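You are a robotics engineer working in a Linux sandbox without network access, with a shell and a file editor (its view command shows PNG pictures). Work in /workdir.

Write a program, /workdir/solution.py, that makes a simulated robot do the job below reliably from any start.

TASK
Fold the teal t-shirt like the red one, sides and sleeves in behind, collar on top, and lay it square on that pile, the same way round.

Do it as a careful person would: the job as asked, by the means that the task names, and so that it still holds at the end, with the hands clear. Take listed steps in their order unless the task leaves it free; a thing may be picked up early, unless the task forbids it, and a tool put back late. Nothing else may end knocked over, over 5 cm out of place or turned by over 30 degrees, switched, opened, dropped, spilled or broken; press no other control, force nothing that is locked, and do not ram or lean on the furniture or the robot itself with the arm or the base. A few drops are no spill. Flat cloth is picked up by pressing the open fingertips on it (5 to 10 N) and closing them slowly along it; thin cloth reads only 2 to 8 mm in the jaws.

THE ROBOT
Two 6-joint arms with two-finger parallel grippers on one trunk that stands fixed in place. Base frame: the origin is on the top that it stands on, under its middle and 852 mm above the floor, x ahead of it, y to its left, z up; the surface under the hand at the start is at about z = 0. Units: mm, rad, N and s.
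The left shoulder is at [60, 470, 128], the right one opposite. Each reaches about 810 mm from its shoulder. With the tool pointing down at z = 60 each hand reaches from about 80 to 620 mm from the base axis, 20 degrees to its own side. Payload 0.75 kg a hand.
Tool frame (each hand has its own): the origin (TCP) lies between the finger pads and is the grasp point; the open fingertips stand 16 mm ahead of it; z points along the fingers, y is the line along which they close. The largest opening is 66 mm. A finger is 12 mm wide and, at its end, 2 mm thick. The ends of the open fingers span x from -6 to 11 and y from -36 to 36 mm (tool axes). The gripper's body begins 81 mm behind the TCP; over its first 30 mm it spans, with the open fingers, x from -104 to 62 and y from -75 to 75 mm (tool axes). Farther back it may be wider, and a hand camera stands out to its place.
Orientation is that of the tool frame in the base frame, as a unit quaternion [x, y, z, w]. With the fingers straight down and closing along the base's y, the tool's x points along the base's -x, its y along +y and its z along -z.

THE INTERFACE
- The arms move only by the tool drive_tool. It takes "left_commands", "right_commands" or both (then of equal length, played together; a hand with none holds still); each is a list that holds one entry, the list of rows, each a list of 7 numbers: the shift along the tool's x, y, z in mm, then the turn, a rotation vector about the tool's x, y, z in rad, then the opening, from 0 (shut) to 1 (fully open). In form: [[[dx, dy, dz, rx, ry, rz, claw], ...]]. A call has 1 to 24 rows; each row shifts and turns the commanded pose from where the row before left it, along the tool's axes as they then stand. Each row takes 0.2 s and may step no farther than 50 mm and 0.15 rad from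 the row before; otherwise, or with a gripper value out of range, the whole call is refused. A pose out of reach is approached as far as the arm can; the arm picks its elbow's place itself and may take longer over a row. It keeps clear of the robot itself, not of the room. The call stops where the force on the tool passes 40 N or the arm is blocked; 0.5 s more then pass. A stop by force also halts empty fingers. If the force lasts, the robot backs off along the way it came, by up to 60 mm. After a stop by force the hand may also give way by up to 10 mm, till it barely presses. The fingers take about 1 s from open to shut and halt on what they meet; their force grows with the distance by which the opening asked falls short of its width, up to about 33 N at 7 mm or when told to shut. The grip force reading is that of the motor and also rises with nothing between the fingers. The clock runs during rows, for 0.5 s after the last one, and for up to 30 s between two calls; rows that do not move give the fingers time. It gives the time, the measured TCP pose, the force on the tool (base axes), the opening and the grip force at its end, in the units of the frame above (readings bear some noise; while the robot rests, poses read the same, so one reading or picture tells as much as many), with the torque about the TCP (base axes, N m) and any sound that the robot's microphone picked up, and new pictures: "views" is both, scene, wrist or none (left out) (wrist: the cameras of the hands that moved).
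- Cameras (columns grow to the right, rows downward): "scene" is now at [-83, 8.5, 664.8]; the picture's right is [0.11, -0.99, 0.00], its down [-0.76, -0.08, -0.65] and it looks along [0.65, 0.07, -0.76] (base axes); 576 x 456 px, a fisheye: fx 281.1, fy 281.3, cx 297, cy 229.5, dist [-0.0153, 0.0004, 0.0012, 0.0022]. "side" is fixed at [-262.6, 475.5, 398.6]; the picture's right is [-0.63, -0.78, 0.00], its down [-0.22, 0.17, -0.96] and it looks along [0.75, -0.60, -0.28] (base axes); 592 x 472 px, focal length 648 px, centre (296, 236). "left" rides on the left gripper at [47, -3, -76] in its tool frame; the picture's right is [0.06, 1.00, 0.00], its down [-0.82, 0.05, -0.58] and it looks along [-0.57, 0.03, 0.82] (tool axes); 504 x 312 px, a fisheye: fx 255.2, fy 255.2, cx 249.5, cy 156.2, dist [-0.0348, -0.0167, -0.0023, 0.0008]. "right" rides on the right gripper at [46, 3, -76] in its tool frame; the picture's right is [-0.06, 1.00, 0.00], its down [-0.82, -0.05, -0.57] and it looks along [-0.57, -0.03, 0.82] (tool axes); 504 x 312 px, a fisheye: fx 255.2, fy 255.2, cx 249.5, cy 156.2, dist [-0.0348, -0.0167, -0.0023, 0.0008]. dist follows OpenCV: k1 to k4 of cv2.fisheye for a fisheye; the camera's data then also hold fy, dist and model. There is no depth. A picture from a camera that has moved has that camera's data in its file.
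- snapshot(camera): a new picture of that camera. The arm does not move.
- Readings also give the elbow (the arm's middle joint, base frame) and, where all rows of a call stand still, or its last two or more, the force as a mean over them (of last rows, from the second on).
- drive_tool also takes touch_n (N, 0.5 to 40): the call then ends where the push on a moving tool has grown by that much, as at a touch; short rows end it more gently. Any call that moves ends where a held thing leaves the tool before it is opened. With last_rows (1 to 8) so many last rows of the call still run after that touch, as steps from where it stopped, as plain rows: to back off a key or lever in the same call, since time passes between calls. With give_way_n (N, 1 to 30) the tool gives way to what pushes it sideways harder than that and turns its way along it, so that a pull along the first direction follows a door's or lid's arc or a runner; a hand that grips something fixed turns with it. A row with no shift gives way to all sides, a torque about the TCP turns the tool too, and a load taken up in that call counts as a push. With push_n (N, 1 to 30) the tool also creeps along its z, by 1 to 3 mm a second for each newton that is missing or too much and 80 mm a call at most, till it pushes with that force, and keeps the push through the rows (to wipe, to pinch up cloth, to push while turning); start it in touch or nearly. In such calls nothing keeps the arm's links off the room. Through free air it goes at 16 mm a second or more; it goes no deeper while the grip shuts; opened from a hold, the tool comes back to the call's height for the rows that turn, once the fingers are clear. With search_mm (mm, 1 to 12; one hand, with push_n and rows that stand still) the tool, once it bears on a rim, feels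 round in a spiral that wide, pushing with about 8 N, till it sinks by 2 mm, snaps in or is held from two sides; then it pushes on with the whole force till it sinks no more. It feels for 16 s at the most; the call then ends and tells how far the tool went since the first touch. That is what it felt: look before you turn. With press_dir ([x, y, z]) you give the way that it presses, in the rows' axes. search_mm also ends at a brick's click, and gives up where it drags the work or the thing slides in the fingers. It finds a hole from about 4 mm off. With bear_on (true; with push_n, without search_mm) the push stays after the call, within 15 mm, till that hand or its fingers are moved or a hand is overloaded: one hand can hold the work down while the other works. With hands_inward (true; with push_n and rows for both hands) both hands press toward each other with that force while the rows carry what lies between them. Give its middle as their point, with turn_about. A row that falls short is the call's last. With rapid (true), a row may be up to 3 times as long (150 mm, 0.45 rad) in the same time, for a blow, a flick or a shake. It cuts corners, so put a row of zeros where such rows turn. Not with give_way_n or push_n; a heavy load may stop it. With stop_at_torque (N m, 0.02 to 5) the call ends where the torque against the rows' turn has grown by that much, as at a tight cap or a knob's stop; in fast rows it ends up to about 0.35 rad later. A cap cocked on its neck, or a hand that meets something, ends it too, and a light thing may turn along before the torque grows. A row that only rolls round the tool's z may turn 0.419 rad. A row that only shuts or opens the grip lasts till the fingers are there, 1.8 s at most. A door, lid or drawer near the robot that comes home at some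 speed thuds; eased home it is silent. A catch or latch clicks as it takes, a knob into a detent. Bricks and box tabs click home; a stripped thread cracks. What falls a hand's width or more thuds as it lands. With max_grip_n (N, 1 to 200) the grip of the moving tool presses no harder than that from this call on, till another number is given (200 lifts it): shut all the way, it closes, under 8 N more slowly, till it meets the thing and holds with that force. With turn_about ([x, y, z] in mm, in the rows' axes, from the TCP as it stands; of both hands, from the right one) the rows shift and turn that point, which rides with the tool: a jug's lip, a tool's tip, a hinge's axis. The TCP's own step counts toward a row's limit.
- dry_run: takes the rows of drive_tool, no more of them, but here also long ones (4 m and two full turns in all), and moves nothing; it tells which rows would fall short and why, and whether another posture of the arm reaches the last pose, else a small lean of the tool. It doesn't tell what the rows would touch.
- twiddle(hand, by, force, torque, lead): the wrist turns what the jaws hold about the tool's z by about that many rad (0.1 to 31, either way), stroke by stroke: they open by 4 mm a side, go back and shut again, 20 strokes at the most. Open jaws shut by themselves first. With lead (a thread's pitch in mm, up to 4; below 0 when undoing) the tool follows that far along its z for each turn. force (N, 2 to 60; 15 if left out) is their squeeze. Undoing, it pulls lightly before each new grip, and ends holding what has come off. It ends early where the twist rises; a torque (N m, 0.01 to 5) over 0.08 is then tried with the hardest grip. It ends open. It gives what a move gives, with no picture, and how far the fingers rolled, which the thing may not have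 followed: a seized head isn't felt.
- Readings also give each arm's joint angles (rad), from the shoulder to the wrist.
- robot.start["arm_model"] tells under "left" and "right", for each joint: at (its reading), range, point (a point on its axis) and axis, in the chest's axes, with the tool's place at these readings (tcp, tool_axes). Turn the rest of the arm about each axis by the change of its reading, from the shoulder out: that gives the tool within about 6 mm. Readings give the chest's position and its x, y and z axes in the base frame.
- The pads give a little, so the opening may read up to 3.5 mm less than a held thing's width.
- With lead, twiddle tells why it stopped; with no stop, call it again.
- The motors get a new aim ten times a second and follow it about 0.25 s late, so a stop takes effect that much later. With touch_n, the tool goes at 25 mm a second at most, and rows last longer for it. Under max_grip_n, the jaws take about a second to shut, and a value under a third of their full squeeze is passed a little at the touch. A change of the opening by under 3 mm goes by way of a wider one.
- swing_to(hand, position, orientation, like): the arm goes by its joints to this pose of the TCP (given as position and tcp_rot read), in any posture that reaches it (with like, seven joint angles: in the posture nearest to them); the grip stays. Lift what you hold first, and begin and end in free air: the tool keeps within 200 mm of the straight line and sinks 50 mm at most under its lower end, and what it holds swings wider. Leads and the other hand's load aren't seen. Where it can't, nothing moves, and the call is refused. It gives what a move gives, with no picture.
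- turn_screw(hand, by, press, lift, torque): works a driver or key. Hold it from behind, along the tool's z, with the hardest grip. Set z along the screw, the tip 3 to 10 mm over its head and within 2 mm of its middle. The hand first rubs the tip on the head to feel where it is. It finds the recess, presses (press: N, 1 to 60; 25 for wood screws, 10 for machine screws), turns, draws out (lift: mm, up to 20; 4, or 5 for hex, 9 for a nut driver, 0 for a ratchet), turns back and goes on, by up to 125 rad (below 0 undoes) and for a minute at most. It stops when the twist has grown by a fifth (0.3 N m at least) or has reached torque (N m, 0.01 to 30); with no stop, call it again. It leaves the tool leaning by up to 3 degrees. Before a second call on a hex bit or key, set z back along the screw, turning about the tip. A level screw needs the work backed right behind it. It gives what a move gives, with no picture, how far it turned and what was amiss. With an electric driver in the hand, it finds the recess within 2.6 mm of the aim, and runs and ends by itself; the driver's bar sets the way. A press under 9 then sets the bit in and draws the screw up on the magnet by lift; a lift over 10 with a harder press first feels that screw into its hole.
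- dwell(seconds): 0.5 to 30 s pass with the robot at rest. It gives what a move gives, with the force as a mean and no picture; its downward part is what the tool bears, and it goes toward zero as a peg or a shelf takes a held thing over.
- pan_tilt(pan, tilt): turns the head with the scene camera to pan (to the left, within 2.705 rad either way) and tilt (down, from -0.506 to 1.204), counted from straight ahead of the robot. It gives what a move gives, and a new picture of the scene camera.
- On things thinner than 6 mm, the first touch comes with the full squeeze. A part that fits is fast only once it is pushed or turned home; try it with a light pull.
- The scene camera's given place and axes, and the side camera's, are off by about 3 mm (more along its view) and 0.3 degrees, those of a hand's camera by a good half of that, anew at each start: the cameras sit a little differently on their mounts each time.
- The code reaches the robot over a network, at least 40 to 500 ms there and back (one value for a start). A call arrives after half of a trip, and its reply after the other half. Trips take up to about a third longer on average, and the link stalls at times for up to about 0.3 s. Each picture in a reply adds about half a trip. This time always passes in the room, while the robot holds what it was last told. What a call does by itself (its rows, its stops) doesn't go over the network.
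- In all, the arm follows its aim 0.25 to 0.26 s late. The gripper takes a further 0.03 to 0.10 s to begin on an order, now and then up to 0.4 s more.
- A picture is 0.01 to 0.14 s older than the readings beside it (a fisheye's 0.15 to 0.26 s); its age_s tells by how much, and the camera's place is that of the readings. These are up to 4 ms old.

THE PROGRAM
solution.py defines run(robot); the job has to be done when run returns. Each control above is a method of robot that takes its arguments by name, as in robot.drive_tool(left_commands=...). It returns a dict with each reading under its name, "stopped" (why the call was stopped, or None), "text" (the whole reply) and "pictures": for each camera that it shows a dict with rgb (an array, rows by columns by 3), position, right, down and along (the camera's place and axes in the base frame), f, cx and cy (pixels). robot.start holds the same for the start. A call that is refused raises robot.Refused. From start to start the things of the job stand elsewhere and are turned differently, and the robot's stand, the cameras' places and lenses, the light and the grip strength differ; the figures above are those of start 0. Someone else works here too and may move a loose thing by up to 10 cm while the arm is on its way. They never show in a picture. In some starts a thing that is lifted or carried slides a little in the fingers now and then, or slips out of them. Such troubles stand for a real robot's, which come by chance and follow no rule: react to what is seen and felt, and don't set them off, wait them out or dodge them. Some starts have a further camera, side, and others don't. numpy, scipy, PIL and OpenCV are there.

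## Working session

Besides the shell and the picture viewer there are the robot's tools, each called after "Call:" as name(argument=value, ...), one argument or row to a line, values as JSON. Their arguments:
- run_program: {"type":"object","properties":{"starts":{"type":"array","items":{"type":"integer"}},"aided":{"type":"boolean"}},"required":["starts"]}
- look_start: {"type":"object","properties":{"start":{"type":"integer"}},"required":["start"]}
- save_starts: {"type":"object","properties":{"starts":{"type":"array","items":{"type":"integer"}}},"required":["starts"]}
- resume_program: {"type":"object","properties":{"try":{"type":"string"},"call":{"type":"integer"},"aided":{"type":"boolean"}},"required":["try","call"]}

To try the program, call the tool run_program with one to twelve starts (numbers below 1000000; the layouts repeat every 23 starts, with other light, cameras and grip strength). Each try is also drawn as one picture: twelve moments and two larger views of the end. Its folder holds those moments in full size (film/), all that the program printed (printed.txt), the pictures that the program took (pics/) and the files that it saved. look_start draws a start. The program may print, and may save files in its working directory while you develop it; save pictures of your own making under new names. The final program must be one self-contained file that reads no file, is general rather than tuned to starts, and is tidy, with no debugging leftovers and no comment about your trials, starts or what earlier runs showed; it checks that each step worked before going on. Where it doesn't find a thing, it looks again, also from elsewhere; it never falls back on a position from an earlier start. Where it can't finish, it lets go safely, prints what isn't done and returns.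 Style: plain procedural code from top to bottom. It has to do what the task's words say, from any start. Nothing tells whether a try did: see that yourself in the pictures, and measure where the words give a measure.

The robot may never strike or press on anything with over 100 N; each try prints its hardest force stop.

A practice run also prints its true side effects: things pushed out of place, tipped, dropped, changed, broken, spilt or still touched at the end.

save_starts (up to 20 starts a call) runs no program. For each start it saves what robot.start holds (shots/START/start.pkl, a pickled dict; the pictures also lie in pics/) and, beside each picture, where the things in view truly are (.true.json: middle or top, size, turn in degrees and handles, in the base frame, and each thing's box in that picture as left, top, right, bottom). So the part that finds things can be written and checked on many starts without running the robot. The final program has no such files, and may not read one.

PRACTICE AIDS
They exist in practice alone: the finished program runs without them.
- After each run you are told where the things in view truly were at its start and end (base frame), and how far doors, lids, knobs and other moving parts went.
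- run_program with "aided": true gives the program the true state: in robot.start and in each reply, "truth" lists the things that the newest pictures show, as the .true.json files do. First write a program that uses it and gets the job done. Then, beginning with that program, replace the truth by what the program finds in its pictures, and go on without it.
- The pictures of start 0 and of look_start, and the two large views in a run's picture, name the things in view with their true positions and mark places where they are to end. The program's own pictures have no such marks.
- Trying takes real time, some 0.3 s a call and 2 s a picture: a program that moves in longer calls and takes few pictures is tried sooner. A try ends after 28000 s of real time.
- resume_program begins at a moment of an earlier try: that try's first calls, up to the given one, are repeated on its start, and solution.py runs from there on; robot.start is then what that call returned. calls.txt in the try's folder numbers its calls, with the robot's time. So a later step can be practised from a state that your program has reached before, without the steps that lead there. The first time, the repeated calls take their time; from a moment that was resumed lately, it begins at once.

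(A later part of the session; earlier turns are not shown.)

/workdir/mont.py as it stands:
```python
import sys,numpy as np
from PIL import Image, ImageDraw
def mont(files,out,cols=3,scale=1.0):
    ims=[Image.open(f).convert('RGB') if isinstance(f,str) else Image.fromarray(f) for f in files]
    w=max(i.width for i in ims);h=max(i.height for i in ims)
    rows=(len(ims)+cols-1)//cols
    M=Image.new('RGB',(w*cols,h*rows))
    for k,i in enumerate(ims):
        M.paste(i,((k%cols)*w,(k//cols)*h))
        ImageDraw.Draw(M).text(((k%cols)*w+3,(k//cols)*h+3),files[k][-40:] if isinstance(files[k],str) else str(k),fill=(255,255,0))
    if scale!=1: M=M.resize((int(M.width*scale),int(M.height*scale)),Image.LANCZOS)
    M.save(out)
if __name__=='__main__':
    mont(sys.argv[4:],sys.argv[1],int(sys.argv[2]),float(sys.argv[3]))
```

```bash
cd /workdir && cp solution_025.py solution.py; grep -n 'stopped' runs/027_start289/log.txt | cut -c1-300; grep -v TRUTH runs/027_start289/log.txt | sed -n '/SAVED s1/,/SAVED s2/p' | cut -c1-170; grep '^misses\|left.: (array' -A1 runs/027_start289/log.txt | cut -c1-250
```

```text
SAVED s1 at 108.5
strip 374.9244881613774 [(80, 86), (83, 84), (82, 80), (80, 76), (78, 75)]
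112 pinch/press_down | l [466  64  88] e[ 1  5 -2] F[-16  13  -1] w36.7 | r [478 -76  88] e[ 1 -2  4] F[-22 -17  -4] w37.4 
unmoved 2.1213203435596597 [0. 0.]
114 pinch/press_down | l [466  64  30] e[4 0 4] F[ 3 -2  4] w36.7 | r [478 -76  30] e[ 2  0 10] F[5 4 6] w37.4 
116 pinch/press_down | l [466  64   3] e[0 4 0] F[-1  1 13] w37.1 | r [478 -76   3] e[ 0 -3  6] F[ 8  6 18] w37.4 
117 pinch/press_down | l [466  64  -1] e[0 4 4] F[-6  7 14] w37.1 
120 fold_in_half/pinch | l [467  48  -3] e[3 6 2] F[-14  14   9] w5.4 | r [477 -59   3] e[ 2 -7  2] F[-16 -16   8] w4.0 
121 fold_in_half/pinch | l [467  48  14] e[ 1  1 -6] F[ 2 -1 -1] w4.7 | r [477 -59  14] e[ 0 -4 -5] F[-8 -7 -6] w3.6 
127 fold_in_half/swing_over | l [231  31  84] e[ 3 -1 -3] F[  7 -13  -2] w3.2 | r [240 -88  84] e[ 2 -1  1] F[10 13 -1] w3.2 
129 fold_in_half/swing_over | l [172  26  25] e[ 3 -2  5] F[ 2 -1  6] w3.2 | r [181 -93  25] e[ 3  1 10] F[3 3 6] w3.2 
132 swing_over/release | l [169  59  85] e[-1  2 -8] F[  0  -1 -10] w23.8 | r [ 184 -126   85] e[-2 -3 -4] F[ -1  -1 -10] w23.8 
137 look/park | l [320 410 230] e[-3  0 -3] F[-10   1  -8] w39.6 | r [ 320 -410  230] e[-2 -1 -1] F[-11  -2 -10] w38.9 
SAVED s2 at 136.6
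{'left': (array([ 0.  , -0.01, -0.  , -0.01, -0.01, -0.04, -5.06, -8.56, -7.77]), 0.30868245295667074), 'right': (array([-0.02, -0.01, -0.01,  0.06, -0.01,  0.08, -6.88, -1.46, -4.27]), 0.2590166839710099)}
36 look/park | l [320 410 230] e[-3  0 -3] F[-8  0 -8] w40.0 | r [ 320 -410  230] e[-3 -1 -1] F[-10  -4  -8] w39.6 
--
misses [ 5.81  6.14 -6.47  5.19] [6.65 0.85] 0.010872567983621018 177.14349430932734 181.8715070913022
```

View /workdir/runs/026_start289/film.png

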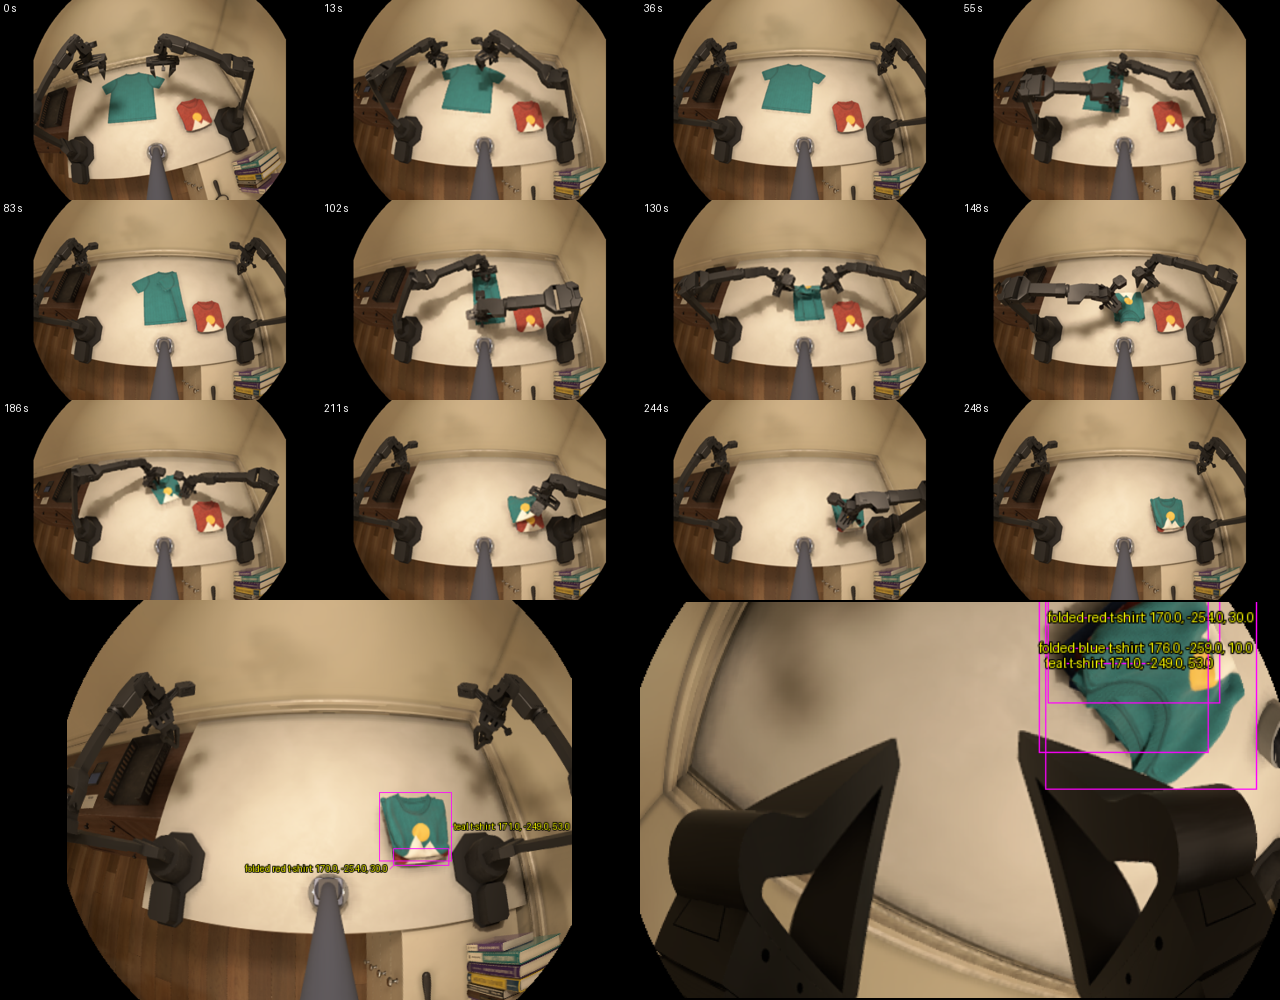

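```bash
cd /workdir && cmp solution.py solution_025.py && echo same && wc -l solution.py && ls runs | tail -5 && cat judge.py
```

```text
same
931 solution.py
026_start296
026_start297
026_start298
026_start306
027_start289
import sys,glob,json,numpy as np,cv2
from vis import load
from mont import mont
import solution_016 as S
ims=[]
for r in sys.argv[1:]:
  for d in sorted(glob.glob(f'runs/{r}_*')):
    n=int(d.split('start')[1]);T=json.load(open(f'shots/{n%23}/pics/000_scene.true.json'));T=T if isinstance(T,list) else T['things']
    R=[t for t in T if 'red' in t['name']][0];u=S.toward(np.radians(R['yaw']+90));c0=np.array(R['centre'][:2])
    cam=load(sorted(glob.glob(d+'/pics/*_scene.png'))[-1])
    for k in ('position','right','down','along'): cam[k]=np.array(cam[k])
    s=1.25;N=375;a,b=np.mgrid[0:N,0:N];al=(N/2-a)/s;le=(N/2-b)/s
    def warp(img,z):
        P=np.dstack([c0[0]+u[0]*al-u[1]*le,c0[1]+u[1]*al+u[0]*le,np.full_like(al,z)]);x,y=S.project(cam,P)
        return cv2.remap(img,x.astype(np.float32),y.astype(np.float32),cv2.INTER_CUBIC)
    im=warp(cam['rgb'],56);im=np.clip(im*(215/np.percentile(im[...,1],90)),0,255).astype(np.uint8)
    o=S.outline_of(S.teal_view(cam,48,66));L=(o-c0)@S.axes_of(u).T
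    e=np.r_[L.max(0),-L.min(0)]-[99.5,90,99.5,90]
    (cx,cy),(w,h),ang=cv2.minAreaRect(L.astype(np.float32))
    if abs(ang)>45: w,h,ang=h,w,ang-90*np.sign(ang)
    for g,col in ((0,(255,255,255)),(25,(255,0,0)),(-25,(255,0,0))):
        cv2.rectangle(im,(int(N/2-(90+g)*s),int(N/2-(99.5+g)*s)),(int(N/2+(90+g)*s),int(N/2+(99.5+g)*s)),col,1)
    cv2.putText(im,d[5:],(25,12),0,.45,(0,0,0));ims.append(im)
    print(d[5:],'edges far,left,near,right',e.round().astype(int),'size',round(w),'x',round(h),'turn',round(ang))
print(R)
mont(ims,'m1.png',4)
```

```bash
cd /workdir && sed -n 1,470p solution.py
```

```text
"""Folds the teal t-shirt like the red one and lays it on that pile.

The shirt lies face down. Its sides are folded onto its back and the collar half is laid over the hem half.
The packet is then turned round on the table and drawn onto the pile by one corner.
Every step looks first, acts only if there is still something to do, and is repeated till the look shows it done.
"""
import cv2
import numpy as np
from scipy.interpolate import CubicHermiteSpline
from scipy.optimize import least_squares
from scipy.spatial import cKDTree
from scipy.spatial.transform import Rotation

HANDS = ("left", "right")
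SIDE = {"left": 1, "right": -1}
OTHER = {"left": "right", "right": "left"}
JOINTS = [0, 1, 3, 4, 5, 6]
JOINT_STIFFNESS = np.array([43, 265, 227, 30, 37, 10]) * 1000.0  # N mm per rad
SHOULDER_LAG = 0.027  # rad by which a rising shoulder stays behind its aim
WRIST_TO_TIP = 216.0
LINK = 303.0
FULL_REACH = 594.0
LONG_REACH = 582.0
EASY_REACH = 572.0
LEAST_REACH = 140.0
STEEPEST_UPPER_ARM = 1.75
FULL_OPEN = 66.0
EMPTY_JAWS = 1.0
TIP = np.array([2.0, 0.0, 16.0])
UP = np.array([0.0, 0.0, 1.0])

HEAD_POSITIONS = [(0.0, 1.05), (-0.4, 0.95), (0.4, 0.95), (0.0, 0.8), (0.0, 1.05)]
MAP_CORNER = np.array([-100.0, -650.0])
MAP_SIZE = (800, 1250)

PILE_TOP = 41.0
PILE_RIM = 28.0  # height at which the top shirt of the pile is widest
RIM_RADIUS = 17.0  # its rounded sides make it look wider from a slant
RIM_SHADE = 2.5  # strip along each side that is too dark to show red
FOLD_ALLOWANCE = {"cuff": 6.0, "hem": 4.0}  # cloth taken up by the bend of a fold
TOW_HEIGHT = 150.0  # high enough that the packet does not push the pile along
TOW_AXLE = 27.0  # a towed packet pivots about a point this far behind its middle
TOW_SKEW = 0.035  # rad by which it trails off its diagonal
TOW_STRETCH = 10.0
TOLERANCE = 25.0
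MOST_TUGS = 3  # to set the packet right on the pile
ROUNDS = 16  # looks that one step may take

arms = {}
seen = {}
shirt = {}


class Trouble(Exception):
    """The job cannot go on."""


class Mishap(Trouble):
    """A move has failed, but can be made again after a new look."""


# ---------------------------------------------------------------- geometry

def unit(vector):
    return np.asarray(vector, float) / max(np.linalg.norm(vector), 1e-9)


def at_most(vector, length):
    return unit(vector) * min(np.linalg.norm(vector), length)


def left_of(direction):
    return np.array([-direction[1], direction[0]])


def heading(direction):
    return float(np.arctan2(direction[1], direction[0]))


def toward(angle):
    return np.array([np.cos(angle), np.sin(angle)])


def wrap(angle, period=2 * np.pi):
    return (angle + period / 2) % period - period / 2


def turned(vector, angle):
    return vector * np.cos(angle) + left_of(vector) * np.sin(angle)


def axes_of(up):
    return np.array([up, left_of(up)])


def turn_matrix(rotation_vector):
    return cv2.Rodrigues(np.array(rotation_vector, float))[0]


def pose(place, height, yaw, opening, lean=(0.0, 0.0), press=0.0):
    """Fingertip x, y, z, yaw, lean of the fingers toward x and y, opening (mm), downward push (N)."""
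    return np.array([place[0], place[1], height, yaw, lean[0], lean[1], opening, press], float)


def tool_frame(hand_pose):
    axes = (turn_matrix([hand_pose[5], -hand_pose[4], 0]) @ turn_matrix(UP * hand_pose[3])
            @ np.diag([-1.0, 1.0, -1.0]))
    return hand_pose[:3] - axes @ TIP, axes


# ---------------------------------------------------------------- arms

def forward(hand, angles):
    """TCP place, tool axes and Jacobian for six joint angles."""
    model = arms[hand]["model"]
    turn, shift, axes, points = np.eye(3), arms[hand]["chest"], [], []
    for angle, joint in zip(angles, JOINTS):
        axis, point = unit(model["axis"][joint]), np.array(model["point"][joint])
        axes.append(turn @ axis)
        points.append(turn @ point + shift)
        step = turn_matrix(axis * (angle - model["at"][joint]))
        shift = shift + turn @ (point - step @ point)
        turn = turn @ step
    place = turn @ model["tcp"] + shift
    jacobian = np.vstack([np.cross(axes, place - np.array(points)).T, np.transpose(axes)])
    return place, turn @ arms[hand]["tool_axes"], jacobian


def inverse(hand, place, axes, angles):
    for _ in range(30):
        now_place, now_axes, jacobian = forward(hand, angles)
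        error = np.r_[place - now_place, Rotation.from_matrix(axes @ now_axes.T).as_rotvec()]
        if np.abs(error[:3]).max() < 0.05 and np.abs(error[3:]).max() < 5e-4:
            return angles
        step = np.linalg.lstsq(jacobian, error, rcond=None)[0]
        angles = angles + step * min(1.0, 0.3 / np.abs(step).max())
    raise Trouble(f"the {hand} hand cannot reach {place.round()}")


def set_up(robot):
    start = robot.start
    for hand in HANDS:
        model, chest = start["arm_model"][hand], np.array(start["chest position"])
        place = np.array(start[hand + "_position"])
        axes = Rotation.from_quat(start[hand + "_tcp_rot"]).as_matrix()
        tip = place + axes @ TIP
        arms[hand] = {
            "model": model, "chest": chest, "shoulder": chest + model["point"][1],
            "tool_axes": Rotation.from_matrix(np.transpose(model["tool_axes"])).as_matrix(),
            "offsets": np.zeros(9), "angles": np.array(model["at"])[JOINTS],
            "aim": (place, axes), "lead": 0.0, "unsure": False, "reply": start,
            "pose": pose(tip, tip[2], heading(-axes[:, 0]), start[hand + "_width"])}


def true_frame(hand, reply, offsets=None):
    offsets = arms[hand]["offsets"] if offsets is None else offsets
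    place, axes, _ = forward(hand, np.array(reply[hand + "_joint angles"])[JOINTS] + offsets[:6])
    return place + offsets[6:], axes


def fingertips(hand):
    place, axes = true_frame(hand, arms[hand]["reply"])
    return place + axes @ TIP


def width(hand):
    return arms[hand]["reply"][hand + "_width"]


def distance_from(hand, place):
    return np.linalg.norm(place - (arms[hand]["shoulder"] + arms[hand]["offsets"][6:])[:2])


def rows_for(hand, poses):
    """drive_tool rows through the poses, and the arm's state after them."""
    arm = arms[hand]
    angles, lead, (last_place, last_axes), rows = arm["angles"], arm["lead"], arm["aim"], []
    for hand_pose in poses:
        place, axes = tool_frame(hand_pose)
        before, angles = angles, inverse(hand, place - arm["offsets"][6:], axes, angles)
        levers = forward(hand, angles)[2][2]
        most = 0.0 if hand_pose[7] > 0 else SHOULDER_LAG * (levers[1] / 550) ** 2
        lead = np.clip(lead + np.clip(3 * (before[1] - angles[1]), -0.015, 0.015), 0.0, max(most, lead - 0.015, 0.0))
        aim = angles - arm["offsets"][:6] - hand_pose[7] * levers / JOINT_STIFFNESS
        aim[1] -= lead
        place, axes, _ = forward(hand, aim)
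        shift = at_most(last_axes.T @ (place - last_place), 49.0)
        turn = at_most(Rotation.from_matrix(last_axes.T @ axes).as_rotvec(), 0.148)
        rows.append(np.r_[shift, turn, np.clip(hand_pose[6] / FULL_OPEN, 0, 1)].tolist())
        last_place, last_axes = last_place + last_axes @ shift, last_axes @ turn_matrix(turn)
    return rows, {"angles": angles, "lead": lead, "aim": (last_place, last_axes), "pose": poses[-1]}


def aim_as_read(hand):
    reply = arms[hand]["reply"]
    arms[hand]["aim"] = np.array(reply[hand + "_position"]), Rotation.from_quat(reply[hand + "_tcp_rot"]).as_matrix()
    arms[hand]["lead"] = 0.0


def tracks_for(paths, step, turn, grip):
    """The paths cut into short steps, the same number for each hand."""
    tracks = {hand: [arms[hand]["pose"]] for hand in paths}
    for goals in zip(*paths.values()):
        goals = [in_reach(hand, goal, limit=FULL_REACH) for hand, goal in zip(paths, goals)]
        gaps = [goal - tracks[hand][-1] for hand, goal in zip(paths, goals)]
        count = int(np.ceil(max(max((np.linalg.norm(gap[:3]) + abs(gap[7])) / step, np.linalg.norm(gap[3:6]) / turn,
                                    abs(gap[6]) / grip, 1) for gap in gaps)))
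        for hand, goal in zip(paths, goals):
            tracks[hand] += list(np.linspace(tracks[hand][-1], goal, count + 1)[1:])
    return {hand: [in_reach(hand, stop, limit=FULL_REACH) for stop in track[1:]] for hand, track in tracks.items()}


def progress(paths):
    """Index of the poses that the hands are nearest to."""
    return int(np.argmin(sum(np.linalg.norm(np.array(path)[:, :3] - fingertips(hand), axis=1)
                             for hand, path in paths.items())))


def move(robot, paths, step=38.0, turn=0.12, grip=20.0, rest=0, views="none", holding=False, tries=3):
    """Takes one hand or both through their lists of poses, in step with each other."""
    tracks = {hand: track + track[-1:] * rest for hand, track in tracks_for(paths, step, turn, grip).items()}
    length = max(map(len, tracks.values()))
    for first in range(0, length, 24):
        parts = {hand: track[first:first + 24] for hand, track in tracks.items()}
        plans = {hand: rows_for(hand, part) for hand, part in parts.items()}
        reply = robot.drive_tool(views=views if first + 24 >= length else "none",
                                 **{hand + "_commands": [plan[0]] for hand, plan in plans.items()})
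        for hand in HANDS:
            arms[hand].update(plans[hand][1] if hand in plans else {}, reply=reply)
        held_up = reply["stopped"] or any(np.linalg.norm(fingertips(hand) - parts[hand][-1][:3]) > 45 for hand in paths)
        if held_up:
            done = first + progress(parts)
            for hand in paths:
                aim_as_read(hand)
                arms[hand].update(unsure=True, pose=np.r_[fingertips(hand), tracks[hand][done][3:7], 0.0])
        if holding and min(map(width, paths)) < EMPTY_JAWS:
            raise Mishap("the cloth has slipped out of the fingers")
        if held_up and tries == 1:
            raise Trouble(f"an arm is held up ({reply['stopped']})")
        if held_up:
            return move(robot, {hand: track[done:] for hand, track in tracks.items()}, min(step, 20), turn, grip,
                        0, views, holding, tries - 1)
    return reply


def in_reach(hand, hand_pose, way=None, limit=EASY_REACH):
    """The pose, clear of the arm's foot and leant so that the arm neither overstretches nor swings out behind."""
    shoulder, new = arms[hand]["shoulder"] + arms[hand]["offsets"][6:], hand_pose.copy()
    outward = unit(new[:2] - shoulder[:2])
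    new[:2] += outward * max(0.0, LEAST_REACH - distance_from(hand, new[:2]))
    for _ in range(100):
        wrist = new[:3] - WRIST_TO_TIP * tool_frame(new)[1][:, 2] - shoulder
        distance = np.linalg.norm(wrist)
        if distance > limit:
            new[4:6] += 0.01 * (outward if way is None else way)
        elif np.arcsin(wrist[2] / distance) + np.arccos(distance / (2 * LINK)) > STEEPEST_UPPER_ARM:
            new[4:6] -= 0.01 * outward
        else:
            return new
    raise Trouble(f"the {hand} hand cannot reach {hand_pose[:3].round()}")


def changed(hand, shift=(0.0, 0.0), height=None, opening=None, press=0.0):
    """The hand's present pose with a few things changed."""
    new = arms[hand]["pose"].copy()
    new[:2] += shift
    new[2] = new[2] if height is None else height
    new[6] = new[6] if opening is None else opening
    new[7] = press
    return new


# ---------------------------------------------------------------- seeing

def distortion(camera, angle):
    return 1 + sum(k * angle ** (2 * n + 2) for n, k in enumerate(camera["dist"]))


def project(camera, points):
    offset = points - camera["position"]
    x, y, z = (offset @ camera[axis] for axis in ("right", "down", "along"))
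    radius = np.hypot(x, y) + 1e-9
    angle = np.arctan2(radius, z)
    scale = angle * distortion(camera, angle) / radius
    return camera["cx"] + camera["f"] * x * scale, camera["cy"] + camera["fy"] * y * scale


def rays(camera, pixels):
    x = (pixels[:, 0] - camera["cx"]) / camera["f"]
    y = (pixels[:, 1] - camera["cy"]) / camera["fy"]
    angle = radius = np.hypot(x, y) + 1e-9
    for _ in range(10):
        angle = radius / distortion(camera, angle)
    local = np.c_[x * np.sin(angle) / radius, y * np.sin(angle) / radius, np.cos(angle)]
    return local @ np.array([camera["right"], camera["down"], camera["along"]])


def on_plane(origin, directions, height):
    return origin[:2] + directions[:, :2] * (height - origin[2]) / np.minimum(directions[:, 2:], -0.05)


def balanced(camera):
    """Red, green and blue of a picture, each relative to the bright table top."""
    image = cv2.GaussianBlur(camera["rgb"].astype(np.float32), (0, 0), 0.8)
    red, green = image[..., 0], image[..., 1]
    plain = image[(red > 0.85 * green) & (red < 1.5 * green) & (green > 60)]
    if len(plain) < 200:
        return cv2.split(image / 180)
    return cv2.split(image / np.median(plain[plain[:, 1] >= np.median(plain[:, 1])], axis=0))


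def teal_mask(camera):
    red, green, blue = balanced(camera)
    mask = ((green - red) / (green + red + 0.1) > 0.11) & (blue < 1.6 * green)
    return cv2.morphologyEx(mask.astype(np.uint8), cv2.MORPH_OPEN, np.ones((3, 3)))


def top_view(camera, mask, height):
    """A picture's mask laid on a level plane: one cell per mm, rows along x, columns along y."""
    x, y = np.mgrid[0:MAP_SIZE[0]:5, 0:MAP_SIZE[1]:5] + 2.0
    grid = np.dstack([x + MAP_CORNER[0], y + MAP_CORNER[1], np.full_like(x, height)])
    columns, rows = (cv2.resize(part.astype(np.float32), MAP_SIZE[::-1]) for part in project(camera, grid))
    return (cv2.remap(mask * 255, columns, rows, cv2.INTER_LINEAR) > 127).astype(np.uint8)


def outline_of(view, least_area=8000):
    contours, _ = cv2.findContours(view, cv2.RETR_EXTERNAL, cv2.CHAIN_APPROX_NONE)
    largest = max(contours, key=cv2.contourArea, default=None)
    if largest is None or cv2.contourArea(largest) < least_area:
        return None
    return largest[:, 0, ::-1] + MAP_CORNER


def edge_pixels(camera):
    """Pixels where the teal cloth borders on the table."""
    mask = cv2.morphologyEx(teal_mask(camera), cv2.MORPH_OPEN, np.ones((5, 5)))
    table = ((balanced(camera)[0] > 0.42) & (mask == 0)).astype(np.uint8)
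    border = cv2.morphologyEx(mask, cv2.MORPH_GRADIENT, np.ones((3, 3)))
    return np.argwhere(border & cv2.dilate(table, np.ones((5, 5))))[:, ::-1]


def hand_camera(hand, reply, offsets=None):
    """A hand's picture with its camera put where the calibrated arm has it."""
    camera = dict(reply["pictures"][hand])
    place, axes = true_frame(hand, reply, offsets)
    turn = axes @ Rotation.from_quat(reply[hand + "_tcp_rot"]).as_matrix().T
    camera["position"] = place + turn @ (camera["position"] - np.array(reply[hand + "_position"]))
    for axis in ("right", "down", "along"):
        camera[axis] = turn @ camera[axis]
    return camera


def outline_misses(offsets, hand, sights, tree):
    misses = []
    for reply, pixels in sights:
        camera = hand_camera(hand, reply, offsets)
        directions = rays(camera, pixels)
        weight = np.minimum(1, 300 * directions[:, 2] ** 2 / reply["pictures"][hand]["position"][2])
        miss = tree.query(on_plane(camera["position"], directions, 3.0))[0] * weight
        misses.append(np.sqrt(np.log1p((miss / 3) ** 2)))
    return np.r_[np.concatenate(misses), np.degrees(offsets[:6]) * [1, 1, 1, 0.3, 0.3, 0.3], offsets[6:] * 0.2]


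def fit_offsets(hand, replies, outline):
    sights = [(reply, edge_pixels(reply["pictures"][hand])[::9]) for reply in replies]
    fit = least_squares(outline_misses, np.zeros(9), x_scale=[0.01] * 6 + [4.0] * 3, max_nfev=40,
                        args=(hand, sights, cKDTree(outline)))
    return fit.x, float(np.median(fit.fun))


def red_mask(camera):
    red, green, _ = balanced(camera)
    return ((red - green) / (red + green + 0.15) > 0.19).astype(np.uint8)


def teal_view(camera, low, high):
    """Top view of teal cloth whose edges lie between two heights."""
    mask = teal_mask(camera)
    return top_view(camera, mask, low) & top_view(camera, mask, high)


def red_view(camera):
    return cv2.morphologyEx(top_view(camera, red_mask(camera), PILE_RIM), cv2.MORPH_OPEN, np.ones((5, 5)))


def cells_of(outline):
    return np.round(outline - MAP_CORNER)[:, ::-1].astype(np.int32)


def filled(outline):
    return cv2.fillPoly(np.zeros(MAP_SIZE, np.uint8), [cells_of(outline)], 1)


def middle_of(outline):
    return np.argwhere(filled(outline)).mean(axis=0) + MAP_CORNER


def hull_of(outline):
    return outline_of(filled(cv2.convexHull(cells_of(outline))[:, 0, ::-1] + MAP_CORNER))


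def crossing(outline, origin, direction, band=4.0):
    """How far along direction from origin the outline is last crossed."""
    offset = outline - origin
    near = np.abs(offset @ left_of(direction)) < band
    if not near.any():
        raise Mishap("the shirt does not have the shape that it should")
    along = offset[near] @ direction
    return float(np.mean(along[along > along.max() - 2 * band]))


def overhang(view, outline, directions):
    """How far the thing in the view reaches past its former outline in each direction."""
    _, labels = cv2.connectedComponents(cv2.morphologyEx(view, cv2.MORPH_OPEN, np.ones((7, 7))))
    points = np.argwhere(np.isin(labels, np.unique(labels[filled(outline) > 0])) & (labels > 0)) + MAP_CORNER
    return (np.vstack([points, outline]) @ directions.T).max(axis=0) - (outline @ directions.T).max(axis=0)


# ---------------------------------------------------------------- finding the things

def side_lines(outline, middle, up):
    """Centre line, direction and mean width given by the two sides of a folded shirt."""
    for _ in range(2):
        across, stations = left_of(up), np.linspace(-50, 50, 11)
        left = np.array([crossing(outline, middle + up * station, across) for station in stations])
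        right = np.array([crossing(outline, middle + up * station, -across) for station in stations])
        slope, shift = np.polyfit(stations, (left - right) / 2, 1)
        middle, up = middle + across * shift, unit(up + across * slope)
    return middle, up, np.mean(left + right)


def folded_shape(outline, up):
    """Middle, direction to the collar and size of a folded shirt, given that direction roughly."""
    middle, up, breadth = side_lines(outline, middle_of(outline), up)
    stations = np.linspace(-50, 50, 11)
    end = [crossing(outline, middle + left_of(up) * station, -up) for station in stations]
    up = unit(up + left_of(up) * np.polyfit(stations, end, 1)[0] / 2)
    length = ((outline - middle) @ up).max() + np.mean(end)
    return {"middle": middle + up * (length / 2 - np.mean(end)), "up": up, "width": breadth, "length": length,
            "outline": outline}


def find_pile(camera):
    """The folded red shirt; its collar is at the end whose corners slope away."""
    contours, _ = cv2.findContours(red_view(camera), cv2.RETR_EXTERNAL, cv2.CHAIN_APPROX_NONE)
    for contour in sorted(contours, key=cv2.contourArea, reverse=True):
        corners = cv2.boxPoints(cv2.minAreaRect(contour))[:, ::-1] + MAP_CORNER
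        sides = np.linalg.norm(corners[1:3] - corners[:2], axis=1)
        if sides.min() > 140 and sides.max() < 260 and cv2.contourArea(contour) > 0.55 * sides.prod():
            outline = hull_of(contour[:, 0, ::-1] + MAP_CORNER)
            gaps = cKDTree(outline).query(corners)[0]
            end = int(np.argmax(gaps + np.roll(gaps, 1)))
            pile = folded_shape(outline, unit(corners[end] + corners[end - 1] - 2 * corners.mean(axis=0)))
            sight = camera["position"] - np.r_[pile["middle"], PILE_RIM]
            slant = np.arctan2(sight[:2] @ left_of(pile["up"]), sight[2])
            pile["width"] += 2 * RIM_SHADE - 2 * RIM_RADIUS * (1 / np.cos(slant) - 1)
            return pile
    return None


def follow_pile(camera):
    """The partly hidden pile, shifted by as much as red shows outside its outline."""
    pile = seen["pile"]
    directions = np.vstack([axes_of(pile["up"]), -axes_of(pile["up"])])
    shift = overhang(red_view(camera), pile["outline"], directions) @ directions
    return dict(pile, middle=pile["middle"] + shift, outline=pile["outline"] + shift)


def find_packet(outline):
    """The folded teal shirt; its white print leaves a notch in the outline at the end away from the collar."""
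```

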